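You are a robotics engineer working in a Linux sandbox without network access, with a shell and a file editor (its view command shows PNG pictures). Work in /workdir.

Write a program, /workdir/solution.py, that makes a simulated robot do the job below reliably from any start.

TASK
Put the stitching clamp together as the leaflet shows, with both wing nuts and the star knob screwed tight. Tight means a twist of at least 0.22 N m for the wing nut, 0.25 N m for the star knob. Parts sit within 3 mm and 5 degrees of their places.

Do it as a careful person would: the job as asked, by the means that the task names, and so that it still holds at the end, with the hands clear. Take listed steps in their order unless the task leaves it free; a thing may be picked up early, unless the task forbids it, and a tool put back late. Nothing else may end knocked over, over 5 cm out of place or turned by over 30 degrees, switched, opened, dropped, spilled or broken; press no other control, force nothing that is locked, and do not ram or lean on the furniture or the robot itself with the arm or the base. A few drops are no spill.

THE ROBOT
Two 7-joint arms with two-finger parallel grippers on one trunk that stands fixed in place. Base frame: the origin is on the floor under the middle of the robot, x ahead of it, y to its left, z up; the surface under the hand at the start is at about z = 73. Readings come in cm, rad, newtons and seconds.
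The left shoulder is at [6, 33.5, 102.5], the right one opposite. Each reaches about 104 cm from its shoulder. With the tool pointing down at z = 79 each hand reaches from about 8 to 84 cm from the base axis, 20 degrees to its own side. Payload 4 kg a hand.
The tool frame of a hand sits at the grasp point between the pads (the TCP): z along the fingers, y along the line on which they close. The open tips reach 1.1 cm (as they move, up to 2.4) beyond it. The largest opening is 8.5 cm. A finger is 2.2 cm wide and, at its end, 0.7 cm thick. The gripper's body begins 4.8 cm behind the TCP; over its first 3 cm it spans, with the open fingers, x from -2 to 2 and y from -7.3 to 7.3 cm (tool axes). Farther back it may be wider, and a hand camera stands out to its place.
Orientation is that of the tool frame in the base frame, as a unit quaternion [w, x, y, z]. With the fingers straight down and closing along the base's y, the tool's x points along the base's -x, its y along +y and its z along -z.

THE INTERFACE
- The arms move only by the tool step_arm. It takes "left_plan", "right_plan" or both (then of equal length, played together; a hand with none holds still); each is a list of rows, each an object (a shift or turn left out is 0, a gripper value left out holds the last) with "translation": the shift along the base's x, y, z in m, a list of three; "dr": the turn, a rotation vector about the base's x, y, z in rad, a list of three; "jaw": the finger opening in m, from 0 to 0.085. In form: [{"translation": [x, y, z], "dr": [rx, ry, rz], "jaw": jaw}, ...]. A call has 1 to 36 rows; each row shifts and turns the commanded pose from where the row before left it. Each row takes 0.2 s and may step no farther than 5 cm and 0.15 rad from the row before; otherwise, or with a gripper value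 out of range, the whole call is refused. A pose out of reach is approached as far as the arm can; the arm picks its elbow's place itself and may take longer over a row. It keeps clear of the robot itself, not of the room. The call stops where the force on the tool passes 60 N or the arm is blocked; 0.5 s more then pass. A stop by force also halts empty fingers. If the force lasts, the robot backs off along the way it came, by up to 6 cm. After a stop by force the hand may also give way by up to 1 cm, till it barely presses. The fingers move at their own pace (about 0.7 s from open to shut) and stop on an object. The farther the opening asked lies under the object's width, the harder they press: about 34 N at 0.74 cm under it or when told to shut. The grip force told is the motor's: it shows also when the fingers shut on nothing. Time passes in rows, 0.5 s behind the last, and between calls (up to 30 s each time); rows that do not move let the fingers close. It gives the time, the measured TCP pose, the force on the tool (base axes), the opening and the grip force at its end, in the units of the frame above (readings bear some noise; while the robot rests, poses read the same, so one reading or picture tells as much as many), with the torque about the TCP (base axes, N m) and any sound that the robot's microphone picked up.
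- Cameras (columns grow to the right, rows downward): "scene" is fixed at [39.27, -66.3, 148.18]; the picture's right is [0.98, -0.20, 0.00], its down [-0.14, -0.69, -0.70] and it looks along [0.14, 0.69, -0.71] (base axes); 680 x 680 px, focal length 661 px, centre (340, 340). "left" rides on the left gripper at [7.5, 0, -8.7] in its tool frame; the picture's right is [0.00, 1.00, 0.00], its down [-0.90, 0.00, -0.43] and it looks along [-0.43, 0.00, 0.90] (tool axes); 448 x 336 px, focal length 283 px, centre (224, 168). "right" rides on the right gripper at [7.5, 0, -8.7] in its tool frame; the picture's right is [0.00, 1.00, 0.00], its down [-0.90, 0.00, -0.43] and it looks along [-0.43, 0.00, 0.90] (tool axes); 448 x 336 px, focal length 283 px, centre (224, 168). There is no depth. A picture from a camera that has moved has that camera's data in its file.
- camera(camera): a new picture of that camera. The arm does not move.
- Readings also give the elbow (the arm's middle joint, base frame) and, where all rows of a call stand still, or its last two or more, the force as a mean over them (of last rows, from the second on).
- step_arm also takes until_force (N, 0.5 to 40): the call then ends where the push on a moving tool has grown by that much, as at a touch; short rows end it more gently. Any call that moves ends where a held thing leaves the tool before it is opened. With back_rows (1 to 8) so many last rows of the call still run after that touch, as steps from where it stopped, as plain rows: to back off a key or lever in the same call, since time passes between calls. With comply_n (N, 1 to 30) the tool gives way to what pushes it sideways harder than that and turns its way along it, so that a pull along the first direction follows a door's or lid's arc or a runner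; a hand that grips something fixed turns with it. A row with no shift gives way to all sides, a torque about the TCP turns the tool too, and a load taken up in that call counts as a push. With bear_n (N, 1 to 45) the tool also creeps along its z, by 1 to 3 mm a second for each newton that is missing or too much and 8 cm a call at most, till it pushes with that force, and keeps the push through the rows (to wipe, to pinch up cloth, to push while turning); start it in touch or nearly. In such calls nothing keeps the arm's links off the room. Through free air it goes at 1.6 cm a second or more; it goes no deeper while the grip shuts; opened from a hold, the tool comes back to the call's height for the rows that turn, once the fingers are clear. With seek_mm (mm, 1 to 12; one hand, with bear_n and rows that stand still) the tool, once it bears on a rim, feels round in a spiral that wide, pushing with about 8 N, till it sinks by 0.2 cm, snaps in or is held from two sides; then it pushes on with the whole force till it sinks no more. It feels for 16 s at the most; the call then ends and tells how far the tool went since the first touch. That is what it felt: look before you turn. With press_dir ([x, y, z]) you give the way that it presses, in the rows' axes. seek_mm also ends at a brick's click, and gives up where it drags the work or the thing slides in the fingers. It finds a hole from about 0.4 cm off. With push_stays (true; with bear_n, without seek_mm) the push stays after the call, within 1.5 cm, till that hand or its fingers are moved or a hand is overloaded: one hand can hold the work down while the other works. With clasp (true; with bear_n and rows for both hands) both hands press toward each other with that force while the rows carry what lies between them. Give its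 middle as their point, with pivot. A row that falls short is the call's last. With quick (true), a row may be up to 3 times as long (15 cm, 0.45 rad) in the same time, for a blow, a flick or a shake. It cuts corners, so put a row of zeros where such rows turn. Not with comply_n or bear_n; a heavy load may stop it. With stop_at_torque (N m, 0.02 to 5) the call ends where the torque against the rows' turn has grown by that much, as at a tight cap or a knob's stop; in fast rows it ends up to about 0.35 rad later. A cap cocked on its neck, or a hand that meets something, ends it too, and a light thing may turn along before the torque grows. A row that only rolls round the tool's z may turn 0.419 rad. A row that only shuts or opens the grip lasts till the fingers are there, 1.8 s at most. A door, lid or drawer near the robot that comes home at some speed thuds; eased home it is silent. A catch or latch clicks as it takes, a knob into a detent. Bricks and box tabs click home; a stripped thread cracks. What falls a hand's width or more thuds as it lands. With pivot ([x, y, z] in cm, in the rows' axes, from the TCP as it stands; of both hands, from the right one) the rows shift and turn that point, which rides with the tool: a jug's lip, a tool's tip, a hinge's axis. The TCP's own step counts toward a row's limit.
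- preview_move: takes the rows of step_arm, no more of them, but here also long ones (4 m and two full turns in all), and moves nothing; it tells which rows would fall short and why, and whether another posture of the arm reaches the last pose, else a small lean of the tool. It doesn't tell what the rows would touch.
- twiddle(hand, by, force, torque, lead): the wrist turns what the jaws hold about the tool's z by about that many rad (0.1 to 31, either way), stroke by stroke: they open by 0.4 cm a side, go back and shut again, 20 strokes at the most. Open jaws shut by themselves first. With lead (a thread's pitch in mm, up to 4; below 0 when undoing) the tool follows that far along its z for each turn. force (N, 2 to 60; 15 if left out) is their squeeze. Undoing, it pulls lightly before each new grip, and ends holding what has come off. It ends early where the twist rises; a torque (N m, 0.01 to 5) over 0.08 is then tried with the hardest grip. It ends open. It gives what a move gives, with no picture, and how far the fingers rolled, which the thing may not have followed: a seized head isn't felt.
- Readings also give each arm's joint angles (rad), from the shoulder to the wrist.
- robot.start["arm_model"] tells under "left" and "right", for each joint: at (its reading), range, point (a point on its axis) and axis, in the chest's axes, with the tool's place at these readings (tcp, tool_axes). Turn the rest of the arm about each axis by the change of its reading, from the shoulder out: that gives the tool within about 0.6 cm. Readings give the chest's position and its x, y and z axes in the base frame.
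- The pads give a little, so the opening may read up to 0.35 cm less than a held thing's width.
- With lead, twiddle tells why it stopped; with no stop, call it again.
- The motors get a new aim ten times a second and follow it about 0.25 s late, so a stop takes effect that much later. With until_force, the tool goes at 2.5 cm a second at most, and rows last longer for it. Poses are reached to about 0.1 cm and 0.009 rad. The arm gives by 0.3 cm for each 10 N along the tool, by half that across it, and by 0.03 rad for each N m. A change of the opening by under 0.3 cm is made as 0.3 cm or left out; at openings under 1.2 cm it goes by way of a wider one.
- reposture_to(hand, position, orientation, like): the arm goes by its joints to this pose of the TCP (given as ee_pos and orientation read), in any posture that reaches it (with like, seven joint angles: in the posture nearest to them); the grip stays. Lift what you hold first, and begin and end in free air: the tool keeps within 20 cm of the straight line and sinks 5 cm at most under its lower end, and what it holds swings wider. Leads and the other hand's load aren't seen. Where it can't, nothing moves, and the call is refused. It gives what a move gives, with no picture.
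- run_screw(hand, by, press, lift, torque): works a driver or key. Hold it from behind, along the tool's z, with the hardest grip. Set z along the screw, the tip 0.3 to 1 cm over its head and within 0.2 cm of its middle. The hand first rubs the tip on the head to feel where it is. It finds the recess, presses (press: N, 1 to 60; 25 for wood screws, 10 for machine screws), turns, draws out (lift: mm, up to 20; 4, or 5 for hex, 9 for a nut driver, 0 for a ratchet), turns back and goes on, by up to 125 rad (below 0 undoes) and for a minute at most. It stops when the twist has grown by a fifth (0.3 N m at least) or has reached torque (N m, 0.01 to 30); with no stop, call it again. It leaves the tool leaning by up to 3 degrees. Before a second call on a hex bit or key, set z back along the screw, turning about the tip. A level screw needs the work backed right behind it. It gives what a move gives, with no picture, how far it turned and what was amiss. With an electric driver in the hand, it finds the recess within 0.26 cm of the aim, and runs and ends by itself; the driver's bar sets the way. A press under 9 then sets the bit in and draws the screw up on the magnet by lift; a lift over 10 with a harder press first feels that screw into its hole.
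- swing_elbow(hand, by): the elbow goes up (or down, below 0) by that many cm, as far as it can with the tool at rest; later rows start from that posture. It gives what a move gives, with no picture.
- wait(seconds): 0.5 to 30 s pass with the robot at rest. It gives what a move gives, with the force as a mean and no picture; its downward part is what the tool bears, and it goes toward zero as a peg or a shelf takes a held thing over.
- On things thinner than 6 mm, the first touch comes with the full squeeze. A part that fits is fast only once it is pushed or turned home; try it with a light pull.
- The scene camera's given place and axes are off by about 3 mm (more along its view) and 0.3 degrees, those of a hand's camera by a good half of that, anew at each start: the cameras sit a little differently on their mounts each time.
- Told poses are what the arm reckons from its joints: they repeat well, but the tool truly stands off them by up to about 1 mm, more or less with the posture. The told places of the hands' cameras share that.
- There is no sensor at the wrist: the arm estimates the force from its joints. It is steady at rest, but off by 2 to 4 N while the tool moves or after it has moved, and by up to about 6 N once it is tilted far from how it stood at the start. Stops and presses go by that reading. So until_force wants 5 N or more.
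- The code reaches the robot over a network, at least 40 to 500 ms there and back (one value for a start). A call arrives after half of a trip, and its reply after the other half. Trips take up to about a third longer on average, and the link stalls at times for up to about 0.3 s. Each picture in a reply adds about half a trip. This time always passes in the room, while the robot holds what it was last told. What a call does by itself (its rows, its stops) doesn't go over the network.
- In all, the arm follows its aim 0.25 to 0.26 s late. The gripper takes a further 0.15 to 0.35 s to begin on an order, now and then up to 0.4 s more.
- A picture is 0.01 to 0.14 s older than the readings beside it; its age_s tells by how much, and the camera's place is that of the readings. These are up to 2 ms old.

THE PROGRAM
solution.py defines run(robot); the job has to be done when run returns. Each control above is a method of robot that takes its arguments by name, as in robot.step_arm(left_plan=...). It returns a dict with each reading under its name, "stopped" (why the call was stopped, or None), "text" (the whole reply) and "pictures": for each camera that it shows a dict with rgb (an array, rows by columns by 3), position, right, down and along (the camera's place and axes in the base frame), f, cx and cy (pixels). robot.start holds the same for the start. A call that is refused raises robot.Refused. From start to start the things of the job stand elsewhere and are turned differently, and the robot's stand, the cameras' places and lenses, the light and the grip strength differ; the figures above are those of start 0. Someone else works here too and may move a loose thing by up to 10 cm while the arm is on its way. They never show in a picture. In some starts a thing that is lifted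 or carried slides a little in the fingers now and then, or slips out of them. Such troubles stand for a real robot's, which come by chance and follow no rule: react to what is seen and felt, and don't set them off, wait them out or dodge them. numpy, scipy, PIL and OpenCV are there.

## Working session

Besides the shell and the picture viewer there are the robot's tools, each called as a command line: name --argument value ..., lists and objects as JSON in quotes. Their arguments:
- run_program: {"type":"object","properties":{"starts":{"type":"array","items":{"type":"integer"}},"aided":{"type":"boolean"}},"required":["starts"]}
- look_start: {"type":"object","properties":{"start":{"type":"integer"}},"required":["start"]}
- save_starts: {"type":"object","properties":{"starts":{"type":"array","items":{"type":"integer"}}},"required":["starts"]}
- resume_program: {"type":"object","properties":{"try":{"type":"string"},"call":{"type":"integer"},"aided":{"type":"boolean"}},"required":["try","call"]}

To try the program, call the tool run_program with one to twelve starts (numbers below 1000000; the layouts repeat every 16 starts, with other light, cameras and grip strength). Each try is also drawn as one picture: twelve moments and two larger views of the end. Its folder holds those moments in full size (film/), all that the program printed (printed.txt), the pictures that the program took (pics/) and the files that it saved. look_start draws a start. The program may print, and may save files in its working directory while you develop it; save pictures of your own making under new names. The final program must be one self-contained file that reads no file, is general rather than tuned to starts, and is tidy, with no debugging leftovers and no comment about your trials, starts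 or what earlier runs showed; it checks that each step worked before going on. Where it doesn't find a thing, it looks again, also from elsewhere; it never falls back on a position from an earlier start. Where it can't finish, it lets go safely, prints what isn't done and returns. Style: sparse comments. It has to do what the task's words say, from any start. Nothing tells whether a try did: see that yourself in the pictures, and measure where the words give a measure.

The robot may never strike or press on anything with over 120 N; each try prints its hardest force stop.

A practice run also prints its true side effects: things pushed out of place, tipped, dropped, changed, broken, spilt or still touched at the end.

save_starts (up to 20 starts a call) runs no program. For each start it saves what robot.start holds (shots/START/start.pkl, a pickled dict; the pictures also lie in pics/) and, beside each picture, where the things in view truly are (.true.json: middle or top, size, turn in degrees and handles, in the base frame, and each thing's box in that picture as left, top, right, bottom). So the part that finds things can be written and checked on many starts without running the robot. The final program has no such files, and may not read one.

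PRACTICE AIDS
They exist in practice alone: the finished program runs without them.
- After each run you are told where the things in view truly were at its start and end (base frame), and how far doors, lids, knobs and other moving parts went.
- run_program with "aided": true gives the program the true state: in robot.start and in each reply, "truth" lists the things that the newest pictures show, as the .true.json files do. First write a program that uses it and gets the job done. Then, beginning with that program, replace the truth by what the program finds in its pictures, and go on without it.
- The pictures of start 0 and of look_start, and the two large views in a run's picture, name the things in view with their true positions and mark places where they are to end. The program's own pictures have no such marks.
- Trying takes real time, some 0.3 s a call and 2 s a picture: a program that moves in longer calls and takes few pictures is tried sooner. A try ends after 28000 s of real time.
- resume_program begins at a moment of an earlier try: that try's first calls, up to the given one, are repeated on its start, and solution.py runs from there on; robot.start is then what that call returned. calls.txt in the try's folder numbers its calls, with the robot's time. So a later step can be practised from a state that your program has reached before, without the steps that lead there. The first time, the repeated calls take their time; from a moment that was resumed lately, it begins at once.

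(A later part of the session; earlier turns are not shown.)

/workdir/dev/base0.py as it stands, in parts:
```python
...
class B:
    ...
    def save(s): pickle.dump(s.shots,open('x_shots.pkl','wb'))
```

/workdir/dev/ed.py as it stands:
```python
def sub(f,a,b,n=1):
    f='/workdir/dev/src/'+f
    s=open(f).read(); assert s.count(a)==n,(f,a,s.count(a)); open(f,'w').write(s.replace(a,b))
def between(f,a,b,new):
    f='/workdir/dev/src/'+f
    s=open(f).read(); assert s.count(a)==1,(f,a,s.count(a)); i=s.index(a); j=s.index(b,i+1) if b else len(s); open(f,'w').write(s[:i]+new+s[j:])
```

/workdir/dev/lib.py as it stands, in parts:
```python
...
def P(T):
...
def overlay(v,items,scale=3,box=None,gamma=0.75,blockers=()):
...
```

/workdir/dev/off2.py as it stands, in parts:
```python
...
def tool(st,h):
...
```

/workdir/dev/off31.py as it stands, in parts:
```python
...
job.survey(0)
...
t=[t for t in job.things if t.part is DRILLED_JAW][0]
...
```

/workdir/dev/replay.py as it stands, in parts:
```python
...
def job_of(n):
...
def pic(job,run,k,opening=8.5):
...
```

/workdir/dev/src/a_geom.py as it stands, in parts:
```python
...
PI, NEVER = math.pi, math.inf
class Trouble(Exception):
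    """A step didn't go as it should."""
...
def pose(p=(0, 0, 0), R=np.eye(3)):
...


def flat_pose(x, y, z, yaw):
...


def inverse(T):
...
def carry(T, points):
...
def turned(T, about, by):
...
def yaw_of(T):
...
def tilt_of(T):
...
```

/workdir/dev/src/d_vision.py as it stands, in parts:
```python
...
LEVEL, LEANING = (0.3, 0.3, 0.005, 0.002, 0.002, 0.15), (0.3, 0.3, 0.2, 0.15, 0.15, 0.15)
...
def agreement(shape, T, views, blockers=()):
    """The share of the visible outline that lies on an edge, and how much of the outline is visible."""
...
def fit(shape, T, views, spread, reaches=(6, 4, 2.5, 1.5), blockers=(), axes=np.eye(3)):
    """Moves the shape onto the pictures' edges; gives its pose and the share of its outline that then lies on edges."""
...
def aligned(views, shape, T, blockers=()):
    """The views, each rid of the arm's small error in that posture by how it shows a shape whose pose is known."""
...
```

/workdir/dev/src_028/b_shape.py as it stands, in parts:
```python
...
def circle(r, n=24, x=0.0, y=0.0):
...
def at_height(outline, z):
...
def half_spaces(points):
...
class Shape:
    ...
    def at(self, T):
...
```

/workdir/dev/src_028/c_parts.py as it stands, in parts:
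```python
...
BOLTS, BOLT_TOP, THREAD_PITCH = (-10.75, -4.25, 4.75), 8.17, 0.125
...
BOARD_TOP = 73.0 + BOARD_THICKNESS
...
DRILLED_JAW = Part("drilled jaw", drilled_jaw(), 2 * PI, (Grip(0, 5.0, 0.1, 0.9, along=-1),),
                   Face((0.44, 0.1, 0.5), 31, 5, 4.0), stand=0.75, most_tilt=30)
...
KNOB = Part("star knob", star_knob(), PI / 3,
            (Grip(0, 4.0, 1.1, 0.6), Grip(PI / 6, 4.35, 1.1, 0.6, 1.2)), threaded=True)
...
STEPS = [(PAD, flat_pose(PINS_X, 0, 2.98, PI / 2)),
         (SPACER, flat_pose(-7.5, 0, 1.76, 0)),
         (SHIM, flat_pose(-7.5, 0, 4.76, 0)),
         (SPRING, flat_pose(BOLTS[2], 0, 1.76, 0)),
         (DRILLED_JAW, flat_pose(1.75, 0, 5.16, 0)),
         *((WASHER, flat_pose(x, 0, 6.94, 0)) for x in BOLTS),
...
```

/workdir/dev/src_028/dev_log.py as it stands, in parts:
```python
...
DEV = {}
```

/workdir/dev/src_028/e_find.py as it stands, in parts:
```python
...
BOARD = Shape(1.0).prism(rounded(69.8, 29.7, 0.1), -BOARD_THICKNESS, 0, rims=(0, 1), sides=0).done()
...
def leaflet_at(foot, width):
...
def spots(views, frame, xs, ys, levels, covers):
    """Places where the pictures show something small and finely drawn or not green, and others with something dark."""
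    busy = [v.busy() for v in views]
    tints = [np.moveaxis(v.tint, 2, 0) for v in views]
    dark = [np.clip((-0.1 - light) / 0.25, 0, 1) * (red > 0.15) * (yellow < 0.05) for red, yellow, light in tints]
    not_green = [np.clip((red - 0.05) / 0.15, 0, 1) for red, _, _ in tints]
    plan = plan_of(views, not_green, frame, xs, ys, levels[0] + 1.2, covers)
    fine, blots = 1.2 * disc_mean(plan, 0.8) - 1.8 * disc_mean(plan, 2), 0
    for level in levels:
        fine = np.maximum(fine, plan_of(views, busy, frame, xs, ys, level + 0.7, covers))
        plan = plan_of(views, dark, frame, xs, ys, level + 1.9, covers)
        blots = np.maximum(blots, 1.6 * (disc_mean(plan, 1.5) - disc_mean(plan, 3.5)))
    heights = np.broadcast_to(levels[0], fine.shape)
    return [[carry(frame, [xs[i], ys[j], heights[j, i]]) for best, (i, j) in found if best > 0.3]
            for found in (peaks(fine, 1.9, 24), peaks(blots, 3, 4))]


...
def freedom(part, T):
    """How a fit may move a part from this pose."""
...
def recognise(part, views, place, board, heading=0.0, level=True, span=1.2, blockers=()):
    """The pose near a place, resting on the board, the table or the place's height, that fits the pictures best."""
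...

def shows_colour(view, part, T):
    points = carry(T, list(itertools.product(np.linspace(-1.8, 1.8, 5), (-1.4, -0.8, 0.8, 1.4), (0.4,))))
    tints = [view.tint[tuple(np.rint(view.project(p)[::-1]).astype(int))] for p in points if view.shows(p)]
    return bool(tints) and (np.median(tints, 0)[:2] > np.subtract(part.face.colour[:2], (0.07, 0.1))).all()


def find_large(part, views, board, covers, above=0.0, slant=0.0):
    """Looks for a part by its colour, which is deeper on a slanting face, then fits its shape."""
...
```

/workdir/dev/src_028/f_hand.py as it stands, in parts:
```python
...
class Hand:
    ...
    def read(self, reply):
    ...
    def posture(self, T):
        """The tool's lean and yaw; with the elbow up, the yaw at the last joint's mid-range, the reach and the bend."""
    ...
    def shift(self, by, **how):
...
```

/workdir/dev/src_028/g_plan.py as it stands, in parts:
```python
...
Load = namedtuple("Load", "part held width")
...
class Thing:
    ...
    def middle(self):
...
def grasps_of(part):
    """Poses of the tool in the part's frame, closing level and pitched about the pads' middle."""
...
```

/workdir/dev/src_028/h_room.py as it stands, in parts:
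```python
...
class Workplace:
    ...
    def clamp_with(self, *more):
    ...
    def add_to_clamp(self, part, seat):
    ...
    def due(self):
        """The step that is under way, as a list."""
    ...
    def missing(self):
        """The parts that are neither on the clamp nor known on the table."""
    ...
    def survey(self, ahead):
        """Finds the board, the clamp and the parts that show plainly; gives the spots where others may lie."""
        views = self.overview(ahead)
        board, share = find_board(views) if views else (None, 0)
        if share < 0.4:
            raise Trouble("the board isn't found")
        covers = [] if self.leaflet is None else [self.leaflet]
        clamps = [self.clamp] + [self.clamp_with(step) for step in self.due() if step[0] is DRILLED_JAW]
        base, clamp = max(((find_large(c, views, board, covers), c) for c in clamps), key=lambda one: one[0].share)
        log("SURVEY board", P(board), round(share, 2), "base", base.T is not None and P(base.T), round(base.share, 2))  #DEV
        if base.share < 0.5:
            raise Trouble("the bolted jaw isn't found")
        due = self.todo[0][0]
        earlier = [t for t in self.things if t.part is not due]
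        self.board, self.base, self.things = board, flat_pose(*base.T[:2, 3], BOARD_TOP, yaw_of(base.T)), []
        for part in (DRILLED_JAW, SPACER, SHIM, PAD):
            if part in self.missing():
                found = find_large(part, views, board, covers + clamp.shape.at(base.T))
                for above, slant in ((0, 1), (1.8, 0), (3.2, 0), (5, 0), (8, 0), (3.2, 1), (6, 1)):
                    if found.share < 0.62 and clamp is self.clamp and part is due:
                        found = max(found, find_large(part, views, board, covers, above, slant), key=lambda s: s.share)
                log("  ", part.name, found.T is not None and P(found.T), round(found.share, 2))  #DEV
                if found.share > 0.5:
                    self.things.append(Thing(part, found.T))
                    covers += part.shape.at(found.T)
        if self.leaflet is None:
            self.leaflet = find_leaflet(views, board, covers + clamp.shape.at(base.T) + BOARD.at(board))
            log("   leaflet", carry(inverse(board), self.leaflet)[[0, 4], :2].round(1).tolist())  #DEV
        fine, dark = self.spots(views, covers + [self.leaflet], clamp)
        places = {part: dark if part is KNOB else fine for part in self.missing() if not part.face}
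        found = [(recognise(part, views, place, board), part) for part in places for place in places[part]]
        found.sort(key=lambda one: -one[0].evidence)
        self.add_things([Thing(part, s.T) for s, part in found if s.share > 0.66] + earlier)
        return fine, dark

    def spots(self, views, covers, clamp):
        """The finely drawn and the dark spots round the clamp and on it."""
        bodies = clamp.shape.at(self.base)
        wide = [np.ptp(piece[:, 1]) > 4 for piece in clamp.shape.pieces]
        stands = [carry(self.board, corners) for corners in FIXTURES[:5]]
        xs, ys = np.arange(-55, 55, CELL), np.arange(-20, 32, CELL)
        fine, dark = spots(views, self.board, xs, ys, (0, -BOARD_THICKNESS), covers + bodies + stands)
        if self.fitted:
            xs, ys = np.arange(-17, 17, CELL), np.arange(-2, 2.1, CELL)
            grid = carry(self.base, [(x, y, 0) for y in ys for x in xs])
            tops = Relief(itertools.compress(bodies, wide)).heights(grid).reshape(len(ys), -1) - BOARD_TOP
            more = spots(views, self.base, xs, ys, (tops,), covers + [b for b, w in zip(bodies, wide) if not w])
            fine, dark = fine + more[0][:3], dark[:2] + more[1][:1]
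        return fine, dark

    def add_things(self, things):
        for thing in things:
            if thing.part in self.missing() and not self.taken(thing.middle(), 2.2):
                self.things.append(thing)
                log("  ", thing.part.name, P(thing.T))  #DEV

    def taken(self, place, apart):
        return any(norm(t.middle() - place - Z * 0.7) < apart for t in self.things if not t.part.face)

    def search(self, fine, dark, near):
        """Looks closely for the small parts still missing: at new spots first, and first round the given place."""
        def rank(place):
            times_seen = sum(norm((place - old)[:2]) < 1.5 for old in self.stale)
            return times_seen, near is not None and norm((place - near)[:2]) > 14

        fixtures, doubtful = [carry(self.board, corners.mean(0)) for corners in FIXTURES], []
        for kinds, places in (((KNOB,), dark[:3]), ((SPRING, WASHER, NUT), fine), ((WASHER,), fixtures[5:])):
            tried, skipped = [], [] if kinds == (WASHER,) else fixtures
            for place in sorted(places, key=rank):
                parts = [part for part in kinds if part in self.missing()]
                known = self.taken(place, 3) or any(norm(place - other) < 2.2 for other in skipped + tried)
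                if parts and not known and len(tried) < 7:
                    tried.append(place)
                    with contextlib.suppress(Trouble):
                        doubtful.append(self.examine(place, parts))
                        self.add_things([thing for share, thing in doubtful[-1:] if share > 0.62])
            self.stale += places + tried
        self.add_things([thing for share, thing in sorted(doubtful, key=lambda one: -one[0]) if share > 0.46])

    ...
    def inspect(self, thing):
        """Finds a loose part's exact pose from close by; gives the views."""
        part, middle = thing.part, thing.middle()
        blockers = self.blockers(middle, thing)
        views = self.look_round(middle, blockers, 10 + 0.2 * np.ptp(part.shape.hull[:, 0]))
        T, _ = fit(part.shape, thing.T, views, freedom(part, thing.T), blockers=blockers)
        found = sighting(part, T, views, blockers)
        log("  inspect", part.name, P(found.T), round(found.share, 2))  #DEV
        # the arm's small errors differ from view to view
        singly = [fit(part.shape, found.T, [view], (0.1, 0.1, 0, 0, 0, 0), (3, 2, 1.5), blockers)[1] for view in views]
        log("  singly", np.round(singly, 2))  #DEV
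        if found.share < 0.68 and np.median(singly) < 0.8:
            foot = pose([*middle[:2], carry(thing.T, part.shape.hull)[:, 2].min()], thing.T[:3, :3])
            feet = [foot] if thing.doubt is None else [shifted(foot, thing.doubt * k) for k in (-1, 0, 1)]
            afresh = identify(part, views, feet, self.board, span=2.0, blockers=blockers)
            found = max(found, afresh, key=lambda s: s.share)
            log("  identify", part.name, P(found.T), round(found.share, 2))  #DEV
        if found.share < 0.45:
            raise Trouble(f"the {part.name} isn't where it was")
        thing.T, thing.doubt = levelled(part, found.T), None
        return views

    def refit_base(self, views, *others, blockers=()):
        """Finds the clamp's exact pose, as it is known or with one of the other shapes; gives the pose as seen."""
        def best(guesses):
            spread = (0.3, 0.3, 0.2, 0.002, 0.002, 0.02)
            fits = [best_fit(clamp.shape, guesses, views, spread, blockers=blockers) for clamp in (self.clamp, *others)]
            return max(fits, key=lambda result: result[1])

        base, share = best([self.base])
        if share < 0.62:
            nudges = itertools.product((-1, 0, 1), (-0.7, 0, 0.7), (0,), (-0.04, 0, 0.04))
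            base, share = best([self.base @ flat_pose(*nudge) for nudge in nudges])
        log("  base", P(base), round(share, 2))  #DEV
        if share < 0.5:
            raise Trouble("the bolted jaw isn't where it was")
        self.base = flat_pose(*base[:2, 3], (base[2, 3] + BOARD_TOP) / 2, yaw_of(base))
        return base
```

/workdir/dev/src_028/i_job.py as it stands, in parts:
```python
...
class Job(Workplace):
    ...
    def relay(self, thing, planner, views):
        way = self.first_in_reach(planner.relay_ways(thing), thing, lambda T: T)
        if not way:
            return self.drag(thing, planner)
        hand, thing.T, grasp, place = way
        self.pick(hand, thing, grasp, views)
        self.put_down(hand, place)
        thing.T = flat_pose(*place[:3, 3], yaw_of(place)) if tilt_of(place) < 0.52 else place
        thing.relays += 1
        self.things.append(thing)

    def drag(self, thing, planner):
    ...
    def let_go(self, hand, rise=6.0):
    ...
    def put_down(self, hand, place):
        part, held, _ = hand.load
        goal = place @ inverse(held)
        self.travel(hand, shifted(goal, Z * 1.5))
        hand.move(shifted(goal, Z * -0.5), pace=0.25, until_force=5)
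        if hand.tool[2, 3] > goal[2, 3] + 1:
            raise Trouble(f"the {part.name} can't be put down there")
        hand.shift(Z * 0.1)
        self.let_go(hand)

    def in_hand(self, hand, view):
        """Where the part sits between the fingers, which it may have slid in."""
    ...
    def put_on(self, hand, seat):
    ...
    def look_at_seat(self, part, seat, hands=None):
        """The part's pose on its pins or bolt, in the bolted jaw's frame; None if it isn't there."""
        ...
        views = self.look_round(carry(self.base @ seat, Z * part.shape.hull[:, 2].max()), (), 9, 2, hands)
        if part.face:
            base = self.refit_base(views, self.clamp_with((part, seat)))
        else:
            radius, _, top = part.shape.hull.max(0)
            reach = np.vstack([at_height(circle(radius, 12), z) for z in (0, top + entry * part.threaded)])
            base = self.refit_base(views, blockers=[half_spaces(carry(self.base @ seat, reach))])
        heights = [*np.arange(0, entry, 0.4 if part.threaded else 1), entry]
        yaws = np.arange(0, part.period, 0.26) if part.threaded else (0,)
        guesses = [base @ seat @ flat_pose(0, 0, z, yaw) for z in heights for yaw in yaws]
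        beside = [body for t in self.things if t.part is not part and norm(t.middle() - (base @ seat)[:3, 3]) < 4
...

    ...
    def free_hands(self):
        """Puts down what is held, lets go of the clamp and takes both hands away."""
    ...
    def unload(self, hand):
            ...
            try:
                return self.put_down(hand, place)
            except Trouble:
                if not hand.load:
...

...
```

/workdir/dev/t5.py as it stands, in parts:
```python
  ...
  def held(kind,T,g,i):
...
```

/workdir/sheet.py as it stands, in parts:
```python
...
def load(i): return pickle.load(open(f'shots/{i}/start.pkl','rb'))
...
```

```bash
cd /workdir/dev; export OMP_NUM_THREADS=1 OPENBLAS_NUM_THREADS=1; cat > off37.py <<'E'
exec(open('replay.py').read())
def log_truth(*a): pass
job=job_of(58); R='028_start58'
job.base=flat_pose(62.5,-0.1,74.5,math.radians(-91.5))
for s in STEPS[:10]: job.add_to_clamp(*s)
job.leaflet=leaflet_at(flat_pose(85.6,-2.6,73,math.radians(-88))@pose((0,-9.65,0)),45)
_peaks=peaks
def peaks(score,apart,count):
    out=list(_peaks(score,apart,count))
    if apart==3: print('   dark peaks',[(round(b,2),at) for b,at in out])
    return out
if 'survey' in sys.argv:
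  for ks,ahead in (((698,700,702,704,708,710,712,714),0),((739,741,743,745,749,751,753,755),0),((778,780,782,784,788,790,792,794),0)):
    V=[pic(job,R,k) for k in ks]; job.overview=lambda a: V; job.things=[]
    fine,dark=job.survey(0); print(np.round(dark,1))
else:
  hand=job.hands[1]; ims=[]
  for ks in ((638,640,642,645),(805,807,809,812)):
    V=[pic(job,R,k,8.5 if k!=ks[-1] else 6.0) for k in ks]
    place=np.array([62,-33.2,74.5]) if ks[0]<700 else np.array([50.5,-11.5,74.5])
    f=recognise(KNOB,V,place,flat_pose(57.4,-0.1,74.5,math.radians(-89)),span=2.0); print('before',P(f.T),f.share, [P(fit(KNOB.shape,f.T,[v],LEVEL)[0]) for v in V], 'tool', P(V[-1].tool), (inverse(V[-1].tool)@f.T)[:3,3])
  g=[g for g in grasps_of(KNOB) if g.pitch==0][0]
  for k in (652,654,666,668,678,680,818,820):
    v=pic(job,R,k,3.95); held=inverse(g.T); hand.load=Load(KNOB,held,3.95)
    h=job.in_hand(hand,v); print(k,(h[:3,3]-held[:3,3]).round(2))
    T,s=fit(KNOB.shape,v.tool@held,[v],(0.3,0.05,0.3,0.01,0.1,0.03),axes=v.tool[:3,:3]); print('     free',P(inverse(held)@inverse(v.tool)@T),round(s,2))
    if k in (652,668,678,818): ims.append(overlay(v,[(KNOB.shape,v.tool@held)],5,600,gamma=0.45))
  Image.fromarray(np.hstack(ims)).resize((1800,450)).save('/workdir/v/a.png')
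E
python3 off37.py survey > /tmp/o1 2>&1 & python3 off37.py; wait; cat /tmp/o1
```

```text
before [62.03 -33.19 74.49 y33.6 t0.0] 0.7440022388635228 ['[62.02 -33.17 74.49 y33.6 t0.0]', '[62.04 -33.18 74.49 y33.6 t0.0]', '[61.98 -33.21 74.49 y33.6 t0.0]', '[62.04 -33.20 74.49 y33.6 t0.0]'] tool [61.96 -33.12 81.59 y-26.2 t179.7] [0.051 0.02  7.095]
before [49.51 -13.14 74.49 y29.9 t0.0] 0.685414786556212 ['[49.49 -13.11 74.49 y29.7 t0.0]', '[49.51 -13.12 74.49 y29.7 t0.0]', '[49.50 -13.16 74.49 y30.0 t0.0]', '[49.54 -13.16 74.49 y29.9 t0.0]'] tool [49.45 -13.18 81.70 y-30.0 t179.8] [ 0.025 -0.09   7.202]
  held [-0.03 0.00 -0.00 y-0.2 t0.2] 0.49 slid [0.09 -0.01 -0.24 y-0.1 t0.1] 0.65
652 [0.03 0.   0.  ]
     free [-0.03 -0.01 -0.15 y-0.2 t2.1] 0.69
  held [-0.13 0.00 -0.00 y0.0 t0.2] 0.52 slid [0.09 -0.01 -0.50 y-0.0 t0.1] 0.71
654 [-0.09 -0.01  0.5 ]
     free [0.00 -0.01 -0.44 y-0.0 t1.7] 0.73
  held [-0.06 -0.00 -0.00 y0.3 t0.0] 0.3 slid [0.08 -0.01 -0.55 y0.4 t0.1] 0.69
666 [-0.08 -0.01  0.55]
     free [-0.09 -0.00 0.03 y0.5 t2.4] 0.51
  held [-0.05 -0.00 -0.00 y0.1 t0.0] 0.29 slid [0.08 -0.01 -0.54 y0.5 t0.1] 0.68
668 [-0.08 -0.01  0.54]
     free [-0.07 -0.00 0.01 y0.3 t2.7] 0.51
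  held [-0.05 -0.01 -0.00 y-0.2 t0.0] 0.26 slid [0.07 -0.01 -0.54 y0.1 t0.1] 0.68
678 [-0.07 -0.01  0.54]
     free [-0.07 0.01 0.13 y0.4 t4.7] 0.51
  held [-0.04 0.00 -0.00 y-0.1 t0.1] 0.29 slid [0.07 -0.01 -0.54 y0.3 t0.1] 0.71
680 [-0.07 -0.01  0.54]
     free [-0.10 -0.01 0.05 y-0.0 t2.8] 0.54
  held [0.03 -0.01 0.00 y-0.7 t0.0] 0.44 slid [0.14 0.00 -0.25 y-0.4 t0.0] 0.64
818 [-0.14  0.    0.25]
     free [0.13 0.01 -0.28 y-0.7 t1.2] 0.67
  held [0.03 -0.00 0.00 y-0.8 t0.0] 0.45 slid [0.15 0.00 -0.28 y-0.5 t0.0] 0.65
820 [-0.15  0.    0.28]
     free [0.13 0.01 -0.29 y-0.6 t1.4] 0.7
SURVEY board [57.48 -0.01 74.50 y-89.1 t0.0] 0.88 base [62.52 -0.02 74.50 y-90.9 t0.3] 0.65
   dark peaks [(0.62, (338, 0)), (0.58, (99, 0)), (0.57, (272, 49)), (0.57, (281, 0))]
   dark peaks [(0.01, (28, 16)), (0.0, (73, 9)), (0.0, (107, 8)), (0.0, (44, 13))]
[[ 38.  -29.8  74.5]
 [ 37.   29.9  74.5]]
SURVEY board [57.50 -0.01 74.50 y-89.1 t0.0] 0.81 base [62.49 -0.04 74.50 y-91.1 t0.1] 0.68
   dark peaks [(0.66, (291, 0)), (0.56, (106, 14)), (0.55, (147, 0)), (0.54, (272, 49))]
   dark peaks [(0.01, (134, 14)), (0.01, (0, 15)), (0.01, (5, 0)), (0.0, (18, 0))]
[[ 37.8 -18.1  74.5]
 [ 40.6  28.2  74.5]]
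SURVEY board [57.49 -0.00 74.50 y-89.1 t0.0] 0.84 base [62.51 -0.01 74.50 y-91.2 t0.3] 0.67
   dark peaks [(0.55, (272, 49)), (0.54, (410, 46)), (0.52, (256, 0)), (0.5, (182, 0))]
   dark peaks [(0.01, (10, 14)), (0.0, (28, 16)), (0.0, (59, 12)), (0.0, (90, 14))]
   star knob [49.47 -13.11 74.50 y29.9 t0.0]
[[ 49.9 -13.1  74.5]
 [ 49.7 -47.6  74.5]]
```

View /workdir/v/a.png

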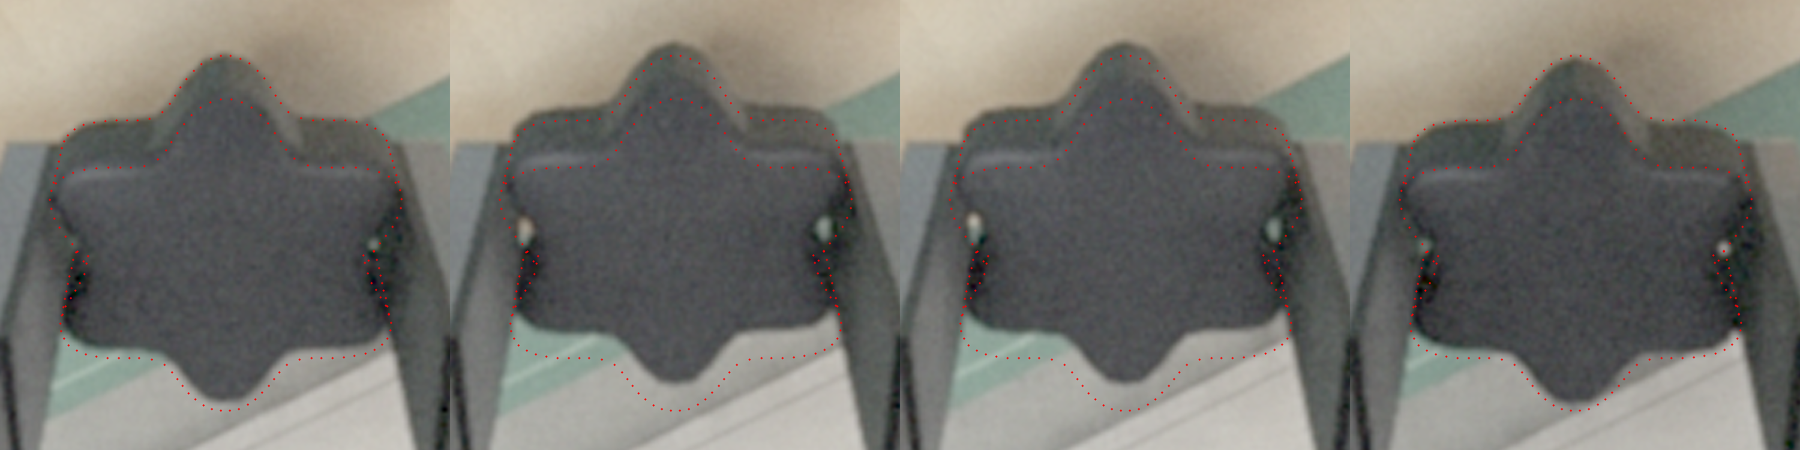

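```bash
cd /workdir/dev; export OMP_NUM_THREADS=1 OPENBLAS_NUM_THREADS=1; cat > e_.py <<'E'
from ed import *
sub('e_find.py','peaks(blots, 3, 4))]','peaks(blots, 3, 7))]')
sub('e_find.py','''def shows_colour(''','''def right_way_round(T, views, blockers):
    """End for end, the drilled jaw's sides and two of its holes fit the pictures too."""
    def share(guess):
        T, _ = fit(shape, guess, views, LEANING, blockers=blockers)
        return agreement(shape, T, aligned(views, shape, T, blockers), blockers)[0]

    shape = DRILLED_JAW.shape
    return max([T, *(turned(T, carry(T, x * X), PI * Z) for x in (0, -1.5))], key=share)


def shows_colour(''')
sub('h_room.py','''        base, clamp = max(((find_large(c, views, board, covers), c) for c in clamps), key=lambda one: one[0].share)
''','''        joined = aligned(views, BOARD, board)
        base, clamp = max(((find_large(c, joined, board, covers), c) for c in clamps), key=lambda one: one[0].share)
''')
sub('h_room.py','''        earlier = [t for t in self.things if t.part is not due]
''','''        earlier = [t for t in self.things if t.part is not due]
        hints = [t.middle() - 0.7 * Z for t in self.things if t.part is due and not due.face]
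''')
sub('h_room.py','''                found = find_large(part, views, board, covers + clamp.shape.at(base.T))
''','''                shown = joined if part is DRILLED_JAW else views
                found = find_large(part, shown, board, covers + clamp.shape.at(base.T))
''')
sub('h_room.py','find_large(part, views, board, covers, above, slant)','find_large(part, shown, board, covers, above, slant)')
sub('h_room.py','''        fine, dark = self.spots(views, covers + [self.leaflet], clamp)
''','''        fine, dark = self.spots(views, covers + [self.leaflet], clamp)
        (dark if due is KNOB else fine)[:0] = hints
''')
sub('h_room.py','fine + more[0][:3], dark[:2] + more[1][:1]','fine + more[0][:3], more[1][:1] + dark')
sub('h_room.py','((KNOB,), dark[:3])','((KNOB,), dark)')
sub('h_room.py','''            if thing.part in self.missing() and not self.taken(thing.middle(), 2.2):
''','''            if thing.part in self.missing() and not self.taken(thing.middle(), 2.2) and self.loose(thing.part, thing.T):
''')
sub('h_room.py','''    def taken(self''','''    def loose(self, part, T):
        """What is screwed on, or sits on the bolt of another step, must not be lifted."""
        x, y, _ = carry(inverse(self.base) @ T, part.shape.middle)
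        on = [bolt for bolt in BOLTS if math.hypot(x - bolt, y) < 1 and not part.face]
        return not on or on[0] == self.todo[0][1][0, 3] and not (part.threaded and tilt_of(T) < 0.2)

    def taken(self''')
sub('h_room.py','''        T, _ = fit(part.shape, thing.T, views, freedom(part, thing.T), blockers=blockers)
        found =''','''        if part is DRILLED_JAW:
            thing.T = right_way_round(thing.T, views, blockers)
        T, _ = fit(part.shape, thing.T, views, freedom(part, thing.T), blockers=blockers)
        found =''')
sub('h_room.py','''        singly = [fit(part.shape, found.T, [view], (0.1, 0.1, 0, 0, 0, 0), (3, 2, 1.5), blockers)[1] for view in views]
        log("  singly", np.round(singly, 2))  #DEV
        if found.share < 0.68 and np.median(singly) < 0.8:
''','''        singly = [fit(part.shape, found.T, [view], (0.1, 0.1, 0, 0, 0, 0), (3, 2, 1.5), blockers)[1] for view in views]
        log("  singly", np.round(singly, 2))  #DEV
        if found.share < 0.68 and np.median(singly) < 0.8:
''')
sub('h_room.py','''        if found.share < 0.45:
            raise''','''        if found.share < 0.45 and np.median(singly) < 0.8 or not self.loose(part, found.T):
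            raise''')
sub('h_room.py','''        if share < 0.5:
            raise Trouble("the bolted jaw isn't where it was")''','''        shape = self.clamp.shape
        if share < 0.5 and agreement(shape, base, aligned(views, shape, base, blockers), blockers)[0] < 0.68:
            raise Trouble("the bolted jaw isn't where it was")''')
sub('i_job.py','''        if part.face:
            base = self.refit_base(views, self.clamp_with((part, seat)))
        else:
            radius, _, top = part.shape.hull.max(0)
            reach = np.vstack([at_height(circle(radius, 12), z) for z in (0, top + entry * part.threaded)])
            base = self.refit_base(views, blockers=[half_spaces(carry(self.base @ seat, reach))])
''','''        if part.face:
            base = self.refit_base(views, self.clamp_with((part, seat)))
        else:
            radius, _, top = part.shape.hull.max(0)
            reach = np.vstack([at_height(circle(radius, 12), z) for z in (0, top + entry * part.threaded)])
            covered = [half_spaces(carry(self.base @ seat, reach))]
            base = self.refit_base(views, blockers=covered)
            views = aligned(views, self.clamp.shape, base, covered)
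''')
sub('i_job.py','''        hand.shift(Z * 0.1)
        self.let_go(hand)
''','''        hand.shift(Z * 0.1)
        self.let_go(hand)
        self.things.append(Thing(part, flat_pose(*place[:3, 3], yaw_of(place)) if tilt_of(place) < 0.52 else place))
''')
sub('i_job.py','''        thing.T = flat_pose(*place[:3, 3], yaw_of(place)) if tilt_of(place) < 0.52 else place
        thing.relays += 1
        self.things.append(thing)
''','''        thing.T, self.things[-1] = self.things[-1].T, thing
        thing.relays += 1
''')
E
python3 e_.py; cat >> off31.py <<'E'
t.T=flat_pose(40.48,-1.67,76.83,math.radians(91.2)); job.inspect(t); print(P(t.T))
E
python3 off31.py; sed -n '/^1[0-9][0-9] \|^[0-9][0-9] /p' ../runs/028_start51/calls.txt | awk '{printf "%s:%s:%s ", $1,$2,substr($4,1,3)} END {print ""}' | cut -c900-2700
```

```text
SURVEY board [47.50 -5.56 74.50 y-89.1 t0.0] 0.64 base [51.48 -4.73 74.50 y-89.1 t0.0] 0.84
   drilled jaw [40.49 -4.66 76.87 y-89.0 t0.2] 0.92
   spacer [57.36 24.64 74.49 y-6.0 t0.0] 0.89
   shim [46.54 21.96 75.30 y-88.9 t0.0] 0.95
   jaw pad [37.53 21.81 75.30 y91.2 t0.0] 0.88
   leaflet [[-21.3, 17.9], [23.7, 16.7]]
   wing nut [60.79 -21.63 74.50 y64.2 t0.0]
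   star knob [47.14 -32.25 74.50 y43.7 t0.0]
   washer [38.51 -37.79 75.30 y0.1 t0.0]
   washer [38.34 -32.32 75.30 y0.1 t0.0]
   washer [38.29 -26.89 75.30 y-0.6 t0.0]
--- seat of spring
  base [51.59 -4.78 74.65 y-89.1 t0.1] 0.56
  on seat spring [0.10 0.02 -0.03 y-0.0 t0.4] 0.64
  coloured True
  base [51.34 -4.87 74.66 y-88.4 t0.2] 0.6
  on seat spring [0.13 0.02 -0.02 y0.0 t0.4] 0.69
  coloured True
--- resurvey
SURVEY board [47.48 -5.54 74.50 y-89.1 t0.0] 0.61 base [51.54 -4.76 74.50 y-89.5 t0.2] 0.78
   drilled jaw [40.47 -4.65 76.87 y-89.1 t0.2] 0.91
   star knob [47.11 -32.23 74.50 y43.6 t0.0]
   wing nut [60.77 -21.60 74.50 y64.1 t0.0]
   washer [38.50 -37.79 75.30 y-0.0 t0.0]
   washer [38.32 -32.31 75.30 y0.2 t0.0]
   washer [38.26 -26.86 75.30 y-0.7 t0.0]
  inspect drilled jaw [40.39 -4.90 76.87 y-88.2 t0.3] 0.54
  singly [0.94 0.92 0.67]
  inspect drilled jaw [40.37 -4.92 76.83 y-88.2 t0.1] 0.53
  singly [0.94 0.92 0.69]
[40.37 -4.92 76.83 y-88.2 t0.1]
82:171.2:ste 83:171.3:cam 84:172.9:ste 85:173.1:cam 86:174.7:ste 87:175.7:ste 88:178.3:ste 89:179.3:ste 90:181.1:ste 91:182.3:ste 92:184.0:ste 93:184.1:cam 94:186.3:ste 95:186.5:cam 96:189.9:ste 97:190.1:cam 98:192.4:ste 99:192.5:cam 100:195.2:ste 101:195.4:cam 102:197.7:pre 103:203.2:ste 104:203.3:cam 105:204.4:ste 106:206.1:ste 107:208.2:ste 108:209.6:ste 109:212.0:ste 110:214.3:ste 111:215.4:ste 112:216.8:ste 113:218.1:ste 114:220.2:ste 115:220.3:cam 116:222.3:ste 117:222.5:cam 118:224.8:ste 119:225.0:cam 120:225.6:pre 121:227.2:ste 122:227.3:cam 123:228.5:ste 124:230.4:ste 125:232.3:ste 126:233.5:ste 127:239.0:ste 128:239.2:cam 129:241.2:ste 130:241.4:cam 131:243.5:ste 132:244.7:ste 133:250.5:ste 134:253.0:ste 135:255.0:ste 136:256.1:ste 137:257.5:ste 138:258.8:ste 139:264.3:ste 140:265.6:rep 141:269.1:ste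 142:269.2:cam 143:270.9:ste 144:271.0:cam 145:273.6:ste 146:273.7:cam 147:275.4:ste 148:275.6:cam 149:278.7:ste 150:280.3:rep 151:283.1:ste 152:283.3:cam 153:285.0:ste 154:285.1:cam 155:286.9:ste 156:287.0:cam 157:288.8:ste 158:288.9:cam 159:310.8:ste 160:311.1:cam 161:313.4:ste 162:313.5:cam 163:318.6:ste 164:322.2:rep 165:325.3:ste 166:325.4:cam 167:327.8:ste 168:327.9:cam 169:330.4:ste 170:330.5:cam 171:331.2:pre 172:334.6:ste 173:334.7:cam 174:335.9:ste 175:337.7:ste 176:339.8:ste 177:341.1:ste 178:344.1:ste 179:344.3:cam 180:346.4:ste 181:346.5:cam 182:348.7:ste 183:349.7:ste 184:350.9:ste 185:353.4:ste 186:357.4:ste 187:358.8:ste 188:360.2:ste 189:361.8:ste 190:362.0:cam 191:364.2:ste 192:364.4:cam 193:367.8:ste 194:368.0:cam 195:370.3:ste 196:370.4:cam 197:372.4:ste 198:372.5:cam 199:373.1:pre 
```

```bash
cd /workdir/dev; cat > e_.py <<'E'
from ed import *
sub('i_job.py','''        self.let_go(hand)
        self.things.append(Thing(part, flat_pose(*place[:3, 3], yaw_of(place)) if tilt_of(place) < 0.52 else place))
''','''        self.let_go(hand)
''')
sub('i_job.py','''        thing.T, self.things[-1] = self.things[-1].T, thing
        thing.relays += 1
''','''        thing.T = flat_pose(*place[:3, 3], yaw_of(place)) if tilt_of(place) < 0.52 else place
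        thing.relays += 1
        self.things.append(thing)
''')
sub('i_job.py','''                return self.put_down(hand, place)
''','''                self.put_down(hand, place)
                return self.things.append(Thing(part, place))
''')
E
python3 e_.py; cat > res2.py <<'E'
_Job, _run = Job, run
CASES = {250: (51, 1, (51.1, 6.6, -90), (53.5, 4.8, 89.5), (84.1, 5.7, -93)),
         865: (54, 9, (42.5, 9.6, -90), (46.5, 10.4, -90), (71.9, 1.0, -94)),
         1174: (58, 10, (57.4, -0.1, -89), (62.5, -0.05, -91.3), (85.6, -2.6, -88))}
def make(robot):
    now = robot.start
    t = now.get("clock", 1174)
    n, done, board, base, leaf = CASES[min(CASES, key=lambda c: abs(c - t))]
    class Proxy:
        start = pickle.load(open(f"/workdir/shots/{n}/start.pkl", "rb"))
        def __getattr__(self, k): return getattr(robot, k)
    job = _Job(Proxy())
    print(now["text"][:1500])
    if "clock" not in now: now = robot.wait(seconds=0.5)
    for h in job.hands:
        h.read(now); h.aim = h.tool
        print(h.name, h.posture(h.tool), h.roll)
    job.board, job.base = (flat_pose(x, y, BOARD_TOP, math.radians(a)) for x, y, a in (board, base))
    job.leaflet = leaflet_at(flat_pose(*leaf[:2], 73, math.radians(leaf[2])) @ pose((0, -9.65, 0)), 45)
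    for step in STEPS[:done]:
        job.add_to_clamp(*step)
    DEV["steps"] = done + 1
    return job, n
def run(robot):
    global Job
    job, n = make(robot)
    if n == 54:
        Job = lambda r: job
        job.free_hands()
        _run(robot)
    if n == 58:
        hand = job.hands[1]; job.hands[0].parked = True
        hand.load = Load(KNOB, inverse([g for g in grasps_of(KNOB) if g.pitch == 0][0].T), hand.opening)
        try: job.put_on(hand, STEPS[10][1] @ flat_pose(0, 0, 0, round((yaw_of(inverse(job.base) @ hand.tool @ hand.load.held)) / (PI / 6)) * PI / 6))
        except Trouble as t: print(t)
DEV["turn"] = 6
E
./build.sh res2.py
```

```text
(no output)
```

resume_program --try "028_start51" --call 133 --aided true

```text
start 51: the program ran to its end; ended at 251 s after 0 calls; force stops 0; side effects: clamp block is still touched; picture: runs/032_start51/film.png
truly, at the start (base frame, cm): bolted clamp jaw middle [53.6, 4.7, 78.6], turned 91.0 degrees; spacer block middle [67.6, 40.2, 75.6], turned -105.0 degrees; leather shim middle [50.5, 34.1, 75.5], turned -90.0 degrees; jaw pad middle [41.5, 34.1, 75.5], turned -90.0 degrees; clamp spring middle [54.9, -25.3, 76.2], turned -90.0 degrees; drilled clamp jaw middle [44.1, 7.6, 77.0], turned -90.0 degrees; clamp washer middle [41.7, -14.4, 75.4], turned -90.0 degrees; clamp washer middle [41.7, -19.9, 75.4], turned -90.0 degrees; clamp washer middle [41.7, -25.4, 75.4], turned -90.0 degrees; wing nut middle [66.0, -19.0, 75.5], turned 10.0 degrees; wing nut middle [64.4, 2.6, 75.5], turned -169.0 degrees; star knob middle [48.9, -25.3, 75.7], turned -37.0 degrees; stitching clamp work board middle [51.1, 6.6, 74.9], turned -90.0 degrees; stitching clamp leaflet middle [84.1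, 5.7, 86.3], turned -93.0 degrees
truly, at the end (base frame, cm): bolted clamp jaw middle [53.6, 4.7, 78.6], turned 91.0 degrees; spacer block middle [59.7, 34.9, 76.6], turned -90.0 degrees; leather shim middle [50.6, 34.1, 75.5], turned -88.0 degrees; jaw pad middle [53.4, 19.7, 77.7], turned 1.0 degrees; clamp spring middle [54.9, -25.3, 76.2], turned -90.0 degrees; drilled clamp jaw middle [44.1, 7.6, 77.0], turned -90.0 degrees; clamp washer middle [41.7, -14.4, 75.4], turned -90.0 degrees; clamp washer middle [41.7, -19.9, 75.4], turned -90.0 degrees; clamp washer middle [41.7, -25.4, 75.4], turned -90.0 degrees; wing nut middle [66.0, -19.0, 75.5], turned 10.0 degrees; wing nut middle [64.4, 2.6, 75.5], turned -169.0 degrees; star knob middle [48.9, -25.3, 75.7], turned -37.0 degrees; stitching clamp work board middle [51.1, 6.6, 74.9], turned -90.0 degrees; stitching clamp leaflet middle [84.1, 5.7, 86.3], turned -93.0 degrees
clock: 250.5
left_ee_pos: [59.69, 34.59, 79.43]
left_orientation: [-0.052, 0.706, 0.704, 0.056]
left_force: [-1.2, 2.4, -4.2]
left_wrist_torque: [-0.18, -0.02, 0.08]
left_width: 4.99
left_finger_force: 28.7
left_joint angles: [0.403, 0.878, 0.611, 1.522, -0.401, 0.873, -1.288]
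left_elbow: [36.2, 20.81, 129.08]
right_ee_pos: [28.0, -51.99, 98.0]
right_orientation: [0.0, 0.92, 0.392, 0.0]
right_force: [-0.6, -0.1, -0.7]
right_wrist_torque: [-0.11, -0.09, -0.05]
right_width: 8.52
right_finger_force: 0.0
right_joint angles: [-0.557, 0.037, 0.166, 2.053, -0.007, 1.051, 1.532]
right_elbow: [7.08, -34.3, 144.49]
left joints allow a turn about the tool's z of: [5.411, -2.269]
chest position: [0.02, 0.01, 102.5]
chest axes: [[1.0, 0.0, 0.0], [0.0, 1.0, 0.0], [0.0, 0.0, 1.0]]
left Posture(lean=array([ 0.153, -0.006,  0.   ]), yaw=4.709552102854636, middle=2.9376153467594888, span=54.41062782193344, bend=0.8460667053975052) 1.288
right Posture(lean=array([ 0., -0.,  0.]), yaw=-2.3360107555104968, middle=-3.8365967105111354, span=39.17987493599232, bend=1.055484836187174) 1.532
```

resume_program --try "028_start54" --call 462 --aided true

```text
start 54: the program ran to its end; ended at 1094 s after 109 calls; force stops 0; side effects: none; picture: runs/033_start54/film.png
truly, at the start (base frame, cm): bolted clamp jaw middle [46.5, 10.4, 78.6], turned -90.0 degrees; spacer block middle [59.6, 39.5, 75.3], turned 88.0 degrees; leather shim middle [42.0, 37.1, 75.5], turned -90.0 degrees; jaw pad middle [33.0, 37.1, 75.5], turned -90.0 degrees; clamp spring middle [37.7, -22.5, 76.2], turned -48.0 degrees; drilled clamp jaw middle [35.5, 10.6, 77.0], turned -90.0 degrees; clamp washer middle [33.0, -11.4, 75.4], turned -90.0 degrees; clamp washer middle [33.0, -16.9, 75.4], turned -90.0 degrees; clamp washer middle [33.0, -22.4, 75.4], turned -90.0 degrees; wing nut middle [24.6, 4.1, 73.6], turned -64.0 degrees; wing nut middle [39.3, -26.3, 74.0], turned -4.0 degrees; star knob middle [48.7, -21.2, 75.7], turned -134.0 degrees; stitching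 clamp work board middle [42.5, 9.6, 74.9], turned -90.0 degrees; stitching clamp leaflet middle [71.9, 1.0, 86.3], turned -94.0 degrees
truly, at the end (base frame, cm): bolted clamp jaw middle [46.6, 10.2, 78.6], turned -91.0 degrees; spacer block middle [46.7, 17.7, 77.8], turned 89.0 degrees; leather shim middle [46.7, 17.7, 79.5], turned -91.0 degrees; jaw pad middle [46.5, -4.8, 77.7], turned 0.0 degrees; drilled clamp jaw middle [46.7, 8.4, 79.8], turned -90.0 degrees; clamp washer middle [46.7, 20.9, 81.6], turned 168.0 degrees; clamp washer middle [46.6, 5.4, 81.6], turned 55.0 degrees; clamp washer middle [46.7, 14.4, 81.6], turned 0.0 degrees; wing nut middle [46.7, 14.5, 83.2], turned 170.0 degrees; wing nut middle [46.8, 21.0, 82.7], turned -58.0 degrees; star knob middle [48.7, -21.2, 75.7], turned -134.0 degrees
clock: 865.0
left_ee_pos: [36.11, -16.19, 81.5]
left_orientation: [0.108, 0.906, -0.227, 0.339]
left_force: [-2.5, -0.5, -3.1]
left_wrist_torque: [-0.19, -0.28, 0.15]
left_width: 5.67
left_finger_force: 0.0
left_joint angles: [1.655, 0.806, 0.588, 2.026, -0.482, -0.169, -0.353]
left_elbow: [4.1, 2.5, 131.41]
left hand out of reach, approached as far as the arm can: row 18 (row 18: the arm would meet the robot's body; short by 2.0 cm and 0.017 rad)
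right_ee_pos: [28.0, -52.07, 98.02]
right_orientation: [0.0, 0.921, 0.389, -0.001]
right_force: [0.5, -2.3, 0.7]
right_wrist_torque: [0.45, 0.05, -0.02]
right_width: 8.53
right_finger_force: 0.1
right_joint angles: [-1.08, 0.059, -0.382, 2.033, 0.028, 1.056, 1.484]
right_elbow: [6.49, -35.28, 144.51]
left joints allow a turn about the tool's z of: [0.0, -3.665]
chest position: [-0.01, -0.02, 102.46]
chest axes: [[1.0, 0.0, 0.0], [0.0, 1.0, 0.0], [0.0, 0.0, 1.0]]
left Posture(lean=array([-0.383, -0.619,  0.   ]), yaw=2.650596636180424, middle=1.0540888378373339, span=40.951975691102554, bend=0.47788144045620023) 0.353
right Posture(lean=array([-0.001,  0.002,  0.   ]), yaw=-2.3423159452220617, middle=-3.841126278288918, span=39.07579651054822, bend=1.0583069493309685) 1.484
Not done: star knob
```

resume_program --try "028_start58" --call 599 --aided true

```text
start 58: the program ran to its end; ended at 1199 s after 11 calls; force stops 0; side effects: none; picture: runs/034_start58/film.png
truly, at the start (base frame, cm): bolted clamp jaw middle [61.4, 0.8, 78.6], turned -89.0 degrees; spacer block middle [72.6, 33.2, 75.9], turned -34.0 degrees; leather shim middle [56.5, 27.4, 75.5], turned -89.0 degrees; jaw pad middle [47.5, 27.3, 75.5], turned -89.0 degrees; clamp spring middle [40.6, -12.7, 73.7], turned 94.0 degrees; drilled clamp jaw middle [50.4, 0.8, 77.0], turned -89.0 degrees; clamp washer middle [48.3, -21.2, 75.4], turned -89.0 degrees; clamp washer middle [48.4, -26.7, 75.4], turned -89.0 degrees; clamp washer middle [48.5, -32.2, 75.4], turned -89.0 degrees; wing nut middle [70.6, -5.0, 75.5], turned 65.0 degrees; wing nut middle [44.4, -36.2, 74.0], turned 169.0 degrees; star knob middle [62.0, -33.2, 75.7], turned -87.0 degrees; stitching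 clamp work board middle [57.4, -0.1, 74.9], turned -89.0 degrees; stitching clamp leaflet middle [85.6, -2.6, 86.3], turned -88.0 degrees
truly, at the end (base frame, cm): bolted clamp jaw middle [61.9, 0.8, 78.6], turned -91.0 degrees; spacer block middle [62.1, 8.2, 77.8], turned -91.0 degrees; leather shim middle [62.1, 8.2, 79.5], turned -91.0 degrees; jaw pad middle [61.7, -14.2, 77.7], turned 178.0 degrees; clamp spring middle [62.0, -4.0, 78.0], turned -19.0 degrees; drilled clamp jaw middle [62.0, -1.0, 79.8], turned -91.0 degrees; clamp washer middle [62.0, 5.0, 81.6], turned 0.0 degrees; clamp washer middle [62.1, 11.6, 81.6], turned -17.0 degrees; wing nut middle [62.0, 5.0, 82.7], turned 104.0 degrees; wing nut middle [62.1, 11.5, 82.7], turned -62.0 degrees; star knob middle [61.9, -4.0, 83.6], turned -140.0 degrees; stitching clamp work board middle [57.4, -0.1, 74.9], turned -89.0 degrees; stitching clamp leaflet middle [85.6, -2.6, 86.3], turned -88.0 degrees
clock: 1173.7
left_ee_pos: [27.99, 52.03, 97.99]
left_orientation: [0.0, 0.921, -0.391, 0.0]
left_force: [-0.7, -0.4, -1.5]
left_wrist_torque: [-0.01, -0.07, 0.06]
left_width: 8.53
left_finger_force: 0.1
left_joint angles: [-0.682, 0.04, 0.038, 2.047, -0.002, 1.052, 1.525]
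left_elbow: [6.99, 34.5, 144.52]
right_ee_pos: [66.07, -1.89, 88.33]
right_orientation: [-0.001, 0.26, 0.966, 0.001]
right_force: [0.5, 1.7, 1.5]
right_wrist_torque: [-0.23, 0.2, -0.04]
right_width: 4.0
right_finger_force: 23.3
right_joint angles: [0.264, 1.166, -0.899, 0.634, 0.798, 1.548, 1.871]
right_elbow: [43.39, -23.7, 119.5]
right joints allow a turn about the tool's z of: [5.236, -1.222]
chest position: [-0.0, 0.0, 102.48]
chest axes: [[1.0, 0.0001, 0.0], [-0.0001, 1.0, 0.0], [0.0, 0.0, 1.0]]
left Posture(lean=array([-0., -0.,  0.]), yaw=2.3386332015186406, middle=3.83944396784913, span=39.10275182132326, bend=1.0557033388454653) -1.525
right Posture(lean=array([0.002, 0.001, 0.   ]), yaw=-0.5258409632136121, middle=-2.6584975859179134, span=69.97445798274792, bend=1.4526382165999903) 1.871
```

```bash
cd /workdir; cp dev/final_028.py solution.py; cat runs/034_start58/log.txt | cut -c1-230; echo; grep -v "view\|^      [0-9]" runs/033_start54/log.txt | cut -c1-200 | head -70; grep -c . runs/033_start54/log.txt; grep "out of reach\|TROUBLE" runs/033_start54/log.txt | cut -c1-250
```

```text
      1175.5 r n2 [66.62 -2.71 88.45] e[ 0.01 -0.03 -0.02] roll 1.87/2.13 q6 1.55/1.46 ez119 w4.0 24.1 F[-2.8 -1.2 -2. ] Tz-0.05   
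      view 0
  inhand star knob fit [ 0.13 -0.    0.  ] 0.53 true [ 0.02 -0.04  0.25]
  held [-0.13 -0.00 -0.00 y0.2 t0.1] 0.53 slid [0.08 -0.00 -0.49 y0.3 t0.1] 0.69
      1177.7 r n3 [62.52 -9.48 88.47] e[0.07 0.04 0.  ] roll 1.77/2.20 q6 1.40/1.23 ez124 w4.0 24.3 F[ 0.8 -0.6 -0.1] Tz-0.12   
      view 1
  inhand star knob fit [0.13 0.   0.  ] 0.5 true [0.04 0.02 0.27]
  held [-0.13 0.00 -0.00 y0.2 t0.2] 0.5 slid [0.09 -0.01 -0.50 y-0.0 t0.0] 0.7
  base [61.96 0.65 74.45 y-90.5 t0.2] 0.62
      1185.1 r n3 [61.9  -4.02 87.81] e[0.06 0.02 0.04] roll 1.74/2.13 q6 1.41/1.27 ez123 w4.0 23.2 F[-1.2  0.  -1.4] Tz-0.13   
      1186.1 r n2 [61.89 -4.04 86.83] e[0.05 0.   0.06] roll 1.73/2.13 q6 1.40/1.25 ez123 w4.0 23.9 F[-1.1 -1.4 -0.1] Tz-0.12   
      1188.5 r n9 [61.91 -4.04 85.97] e[0.07 0.   0.11] roll 1.73/2.13 q6 1.38/1.22 ez123 w4.0 24.0 F[-0.8 -1.2  1.7] Tz-0.05 {'until_force': 5}  
  touch depth 0.5
      1189.5 r n2 [61.89 -4.04 85.97] e[0.05 0.   0.26] roll 1.73/2.13 q6 1.37/1.22 ez123 w4.0 23.6 F[-1.3 -1.4  4.3] Tz-0.06   
      1195.7 r n28 [61.88 -3.97 85.91] e[-0.05  0.22  0.28] roll -1.92/-1.88 q6 1.23/1.24 ez128 w4.0 24.2 F[0.5 2.7 1.2] Tz0.07 {'stop_at_torque': 0.45}  
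  left to go 0.47
      1197.1 r n2 [61.94 -4.14 85.78] e[0.01 0.05 0.15] roll -1.92/-1.88 q6 1.22/1.23 ez128 w5.2 0.1 F[ 1.8 -0.2 -0.9] Tz-0.16   
      1198.5 r n3 [62.02 -4.17 91.35] e[0.09 0.02 0.19] roll -1.91/-1.88 q6 1.36/1.36 ez129 w5.2 0.0 F[ 0.1  1.5 -1.4] Tz-0.06   

STEP wing nut 0
SURVEY board [42.51 9.49 74.50 y-90.0 t0.0] 0.92 base [46.64 10.20 74.50 y-90.2 t0.2] 0.69
   star knob [48.70 -21.29 74.50 y46.0 t0.0]
   examine [ 40.  -20.5  74.5] [('wing nut', '[40.42 -20.56 75.35 y60.7 t88.3]', 0.73, 5.9)]
   wing nut [40.42 -20.56 75.35 y60.7 t88.3]
  base [46.57 10.19 74.53 y-90.3 t0.2] 0.77
  on seat washer [0.02 -0.03 -0.03 y0.0 t0.3] 0.86
  coloured True
  inspect wing nut [40.41 -20.59 75.36 y60.4 t89.2] 0.72
  singly [0.72 0.84 0.74]
  way wing nut 7.5 left pitch -0.75 Grip(yaw=1.5707963267948966, width=3.7, tips=0.25, spare=1.0, cost=2, along=0, skew=0, pitches=(-3.0, -2.75, -2.5, -2.25, -2.0, -1.75, -1.5, -1.25, -1.0, -0.75, -0.
  last look [40.37 -20.46 75.43 y60.1 t94.8] 0.65 120
  inspect wing nut [35.23 27.93 74.50 y178.3 t0.0] 0.38
  singly [0.42 0.39 0.37]
  identify wing nut [35.23 27.58 74.50 y178.7 t0.0] 0.73
  way wing nut 1.2 left pitch 0.0 Grip(yaw=0, width=1.52, tips=0.25, spare=0.45, cost=0.0, along=0, skew=0, pitches=(-3.0, -2.75, -2.5, -2.25, -2.0, -1.75, -1.5, -1.25, -1.0, -0.75, -0.5, -0.25, 0.0, 
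  last look [35.25 27.58 74.49 y178.7 t0.0] 0.63 100
  inhand wing nut fit [0.03 0.01 0.  ] 0.64 true [ 0.02  0.03 -0.01]
  held [-0.03 0.01 -0.00 y-0.5 t0.1] 0.64 slid [0.04 0.01 -0.11 y-0.5 t0.1] 0.65
  inhand wing nut fit [0.05 0.02 0.  ] 0.62 true [-0.03  0.01 -0.01]
  held [-0.05 0.02 -0.00 y0.0 t0.0] 0.62 slid [0.03 0.02 -0.12 y0.0 t0.0] 0.63
  base [46.60 10.21 74.45 y-90.2 t0.2] 0.66
  touch depth 0.26
  left to go 0.68
  hold right 1.7
  base [46.59 10.14 74.45 y-90.3 t0.1] 0.7
  on seat wing nut [-0.05 0.00 0.62 y131.0 t0.3] 0.76
  coloured True
END 10 real 2663
138
```

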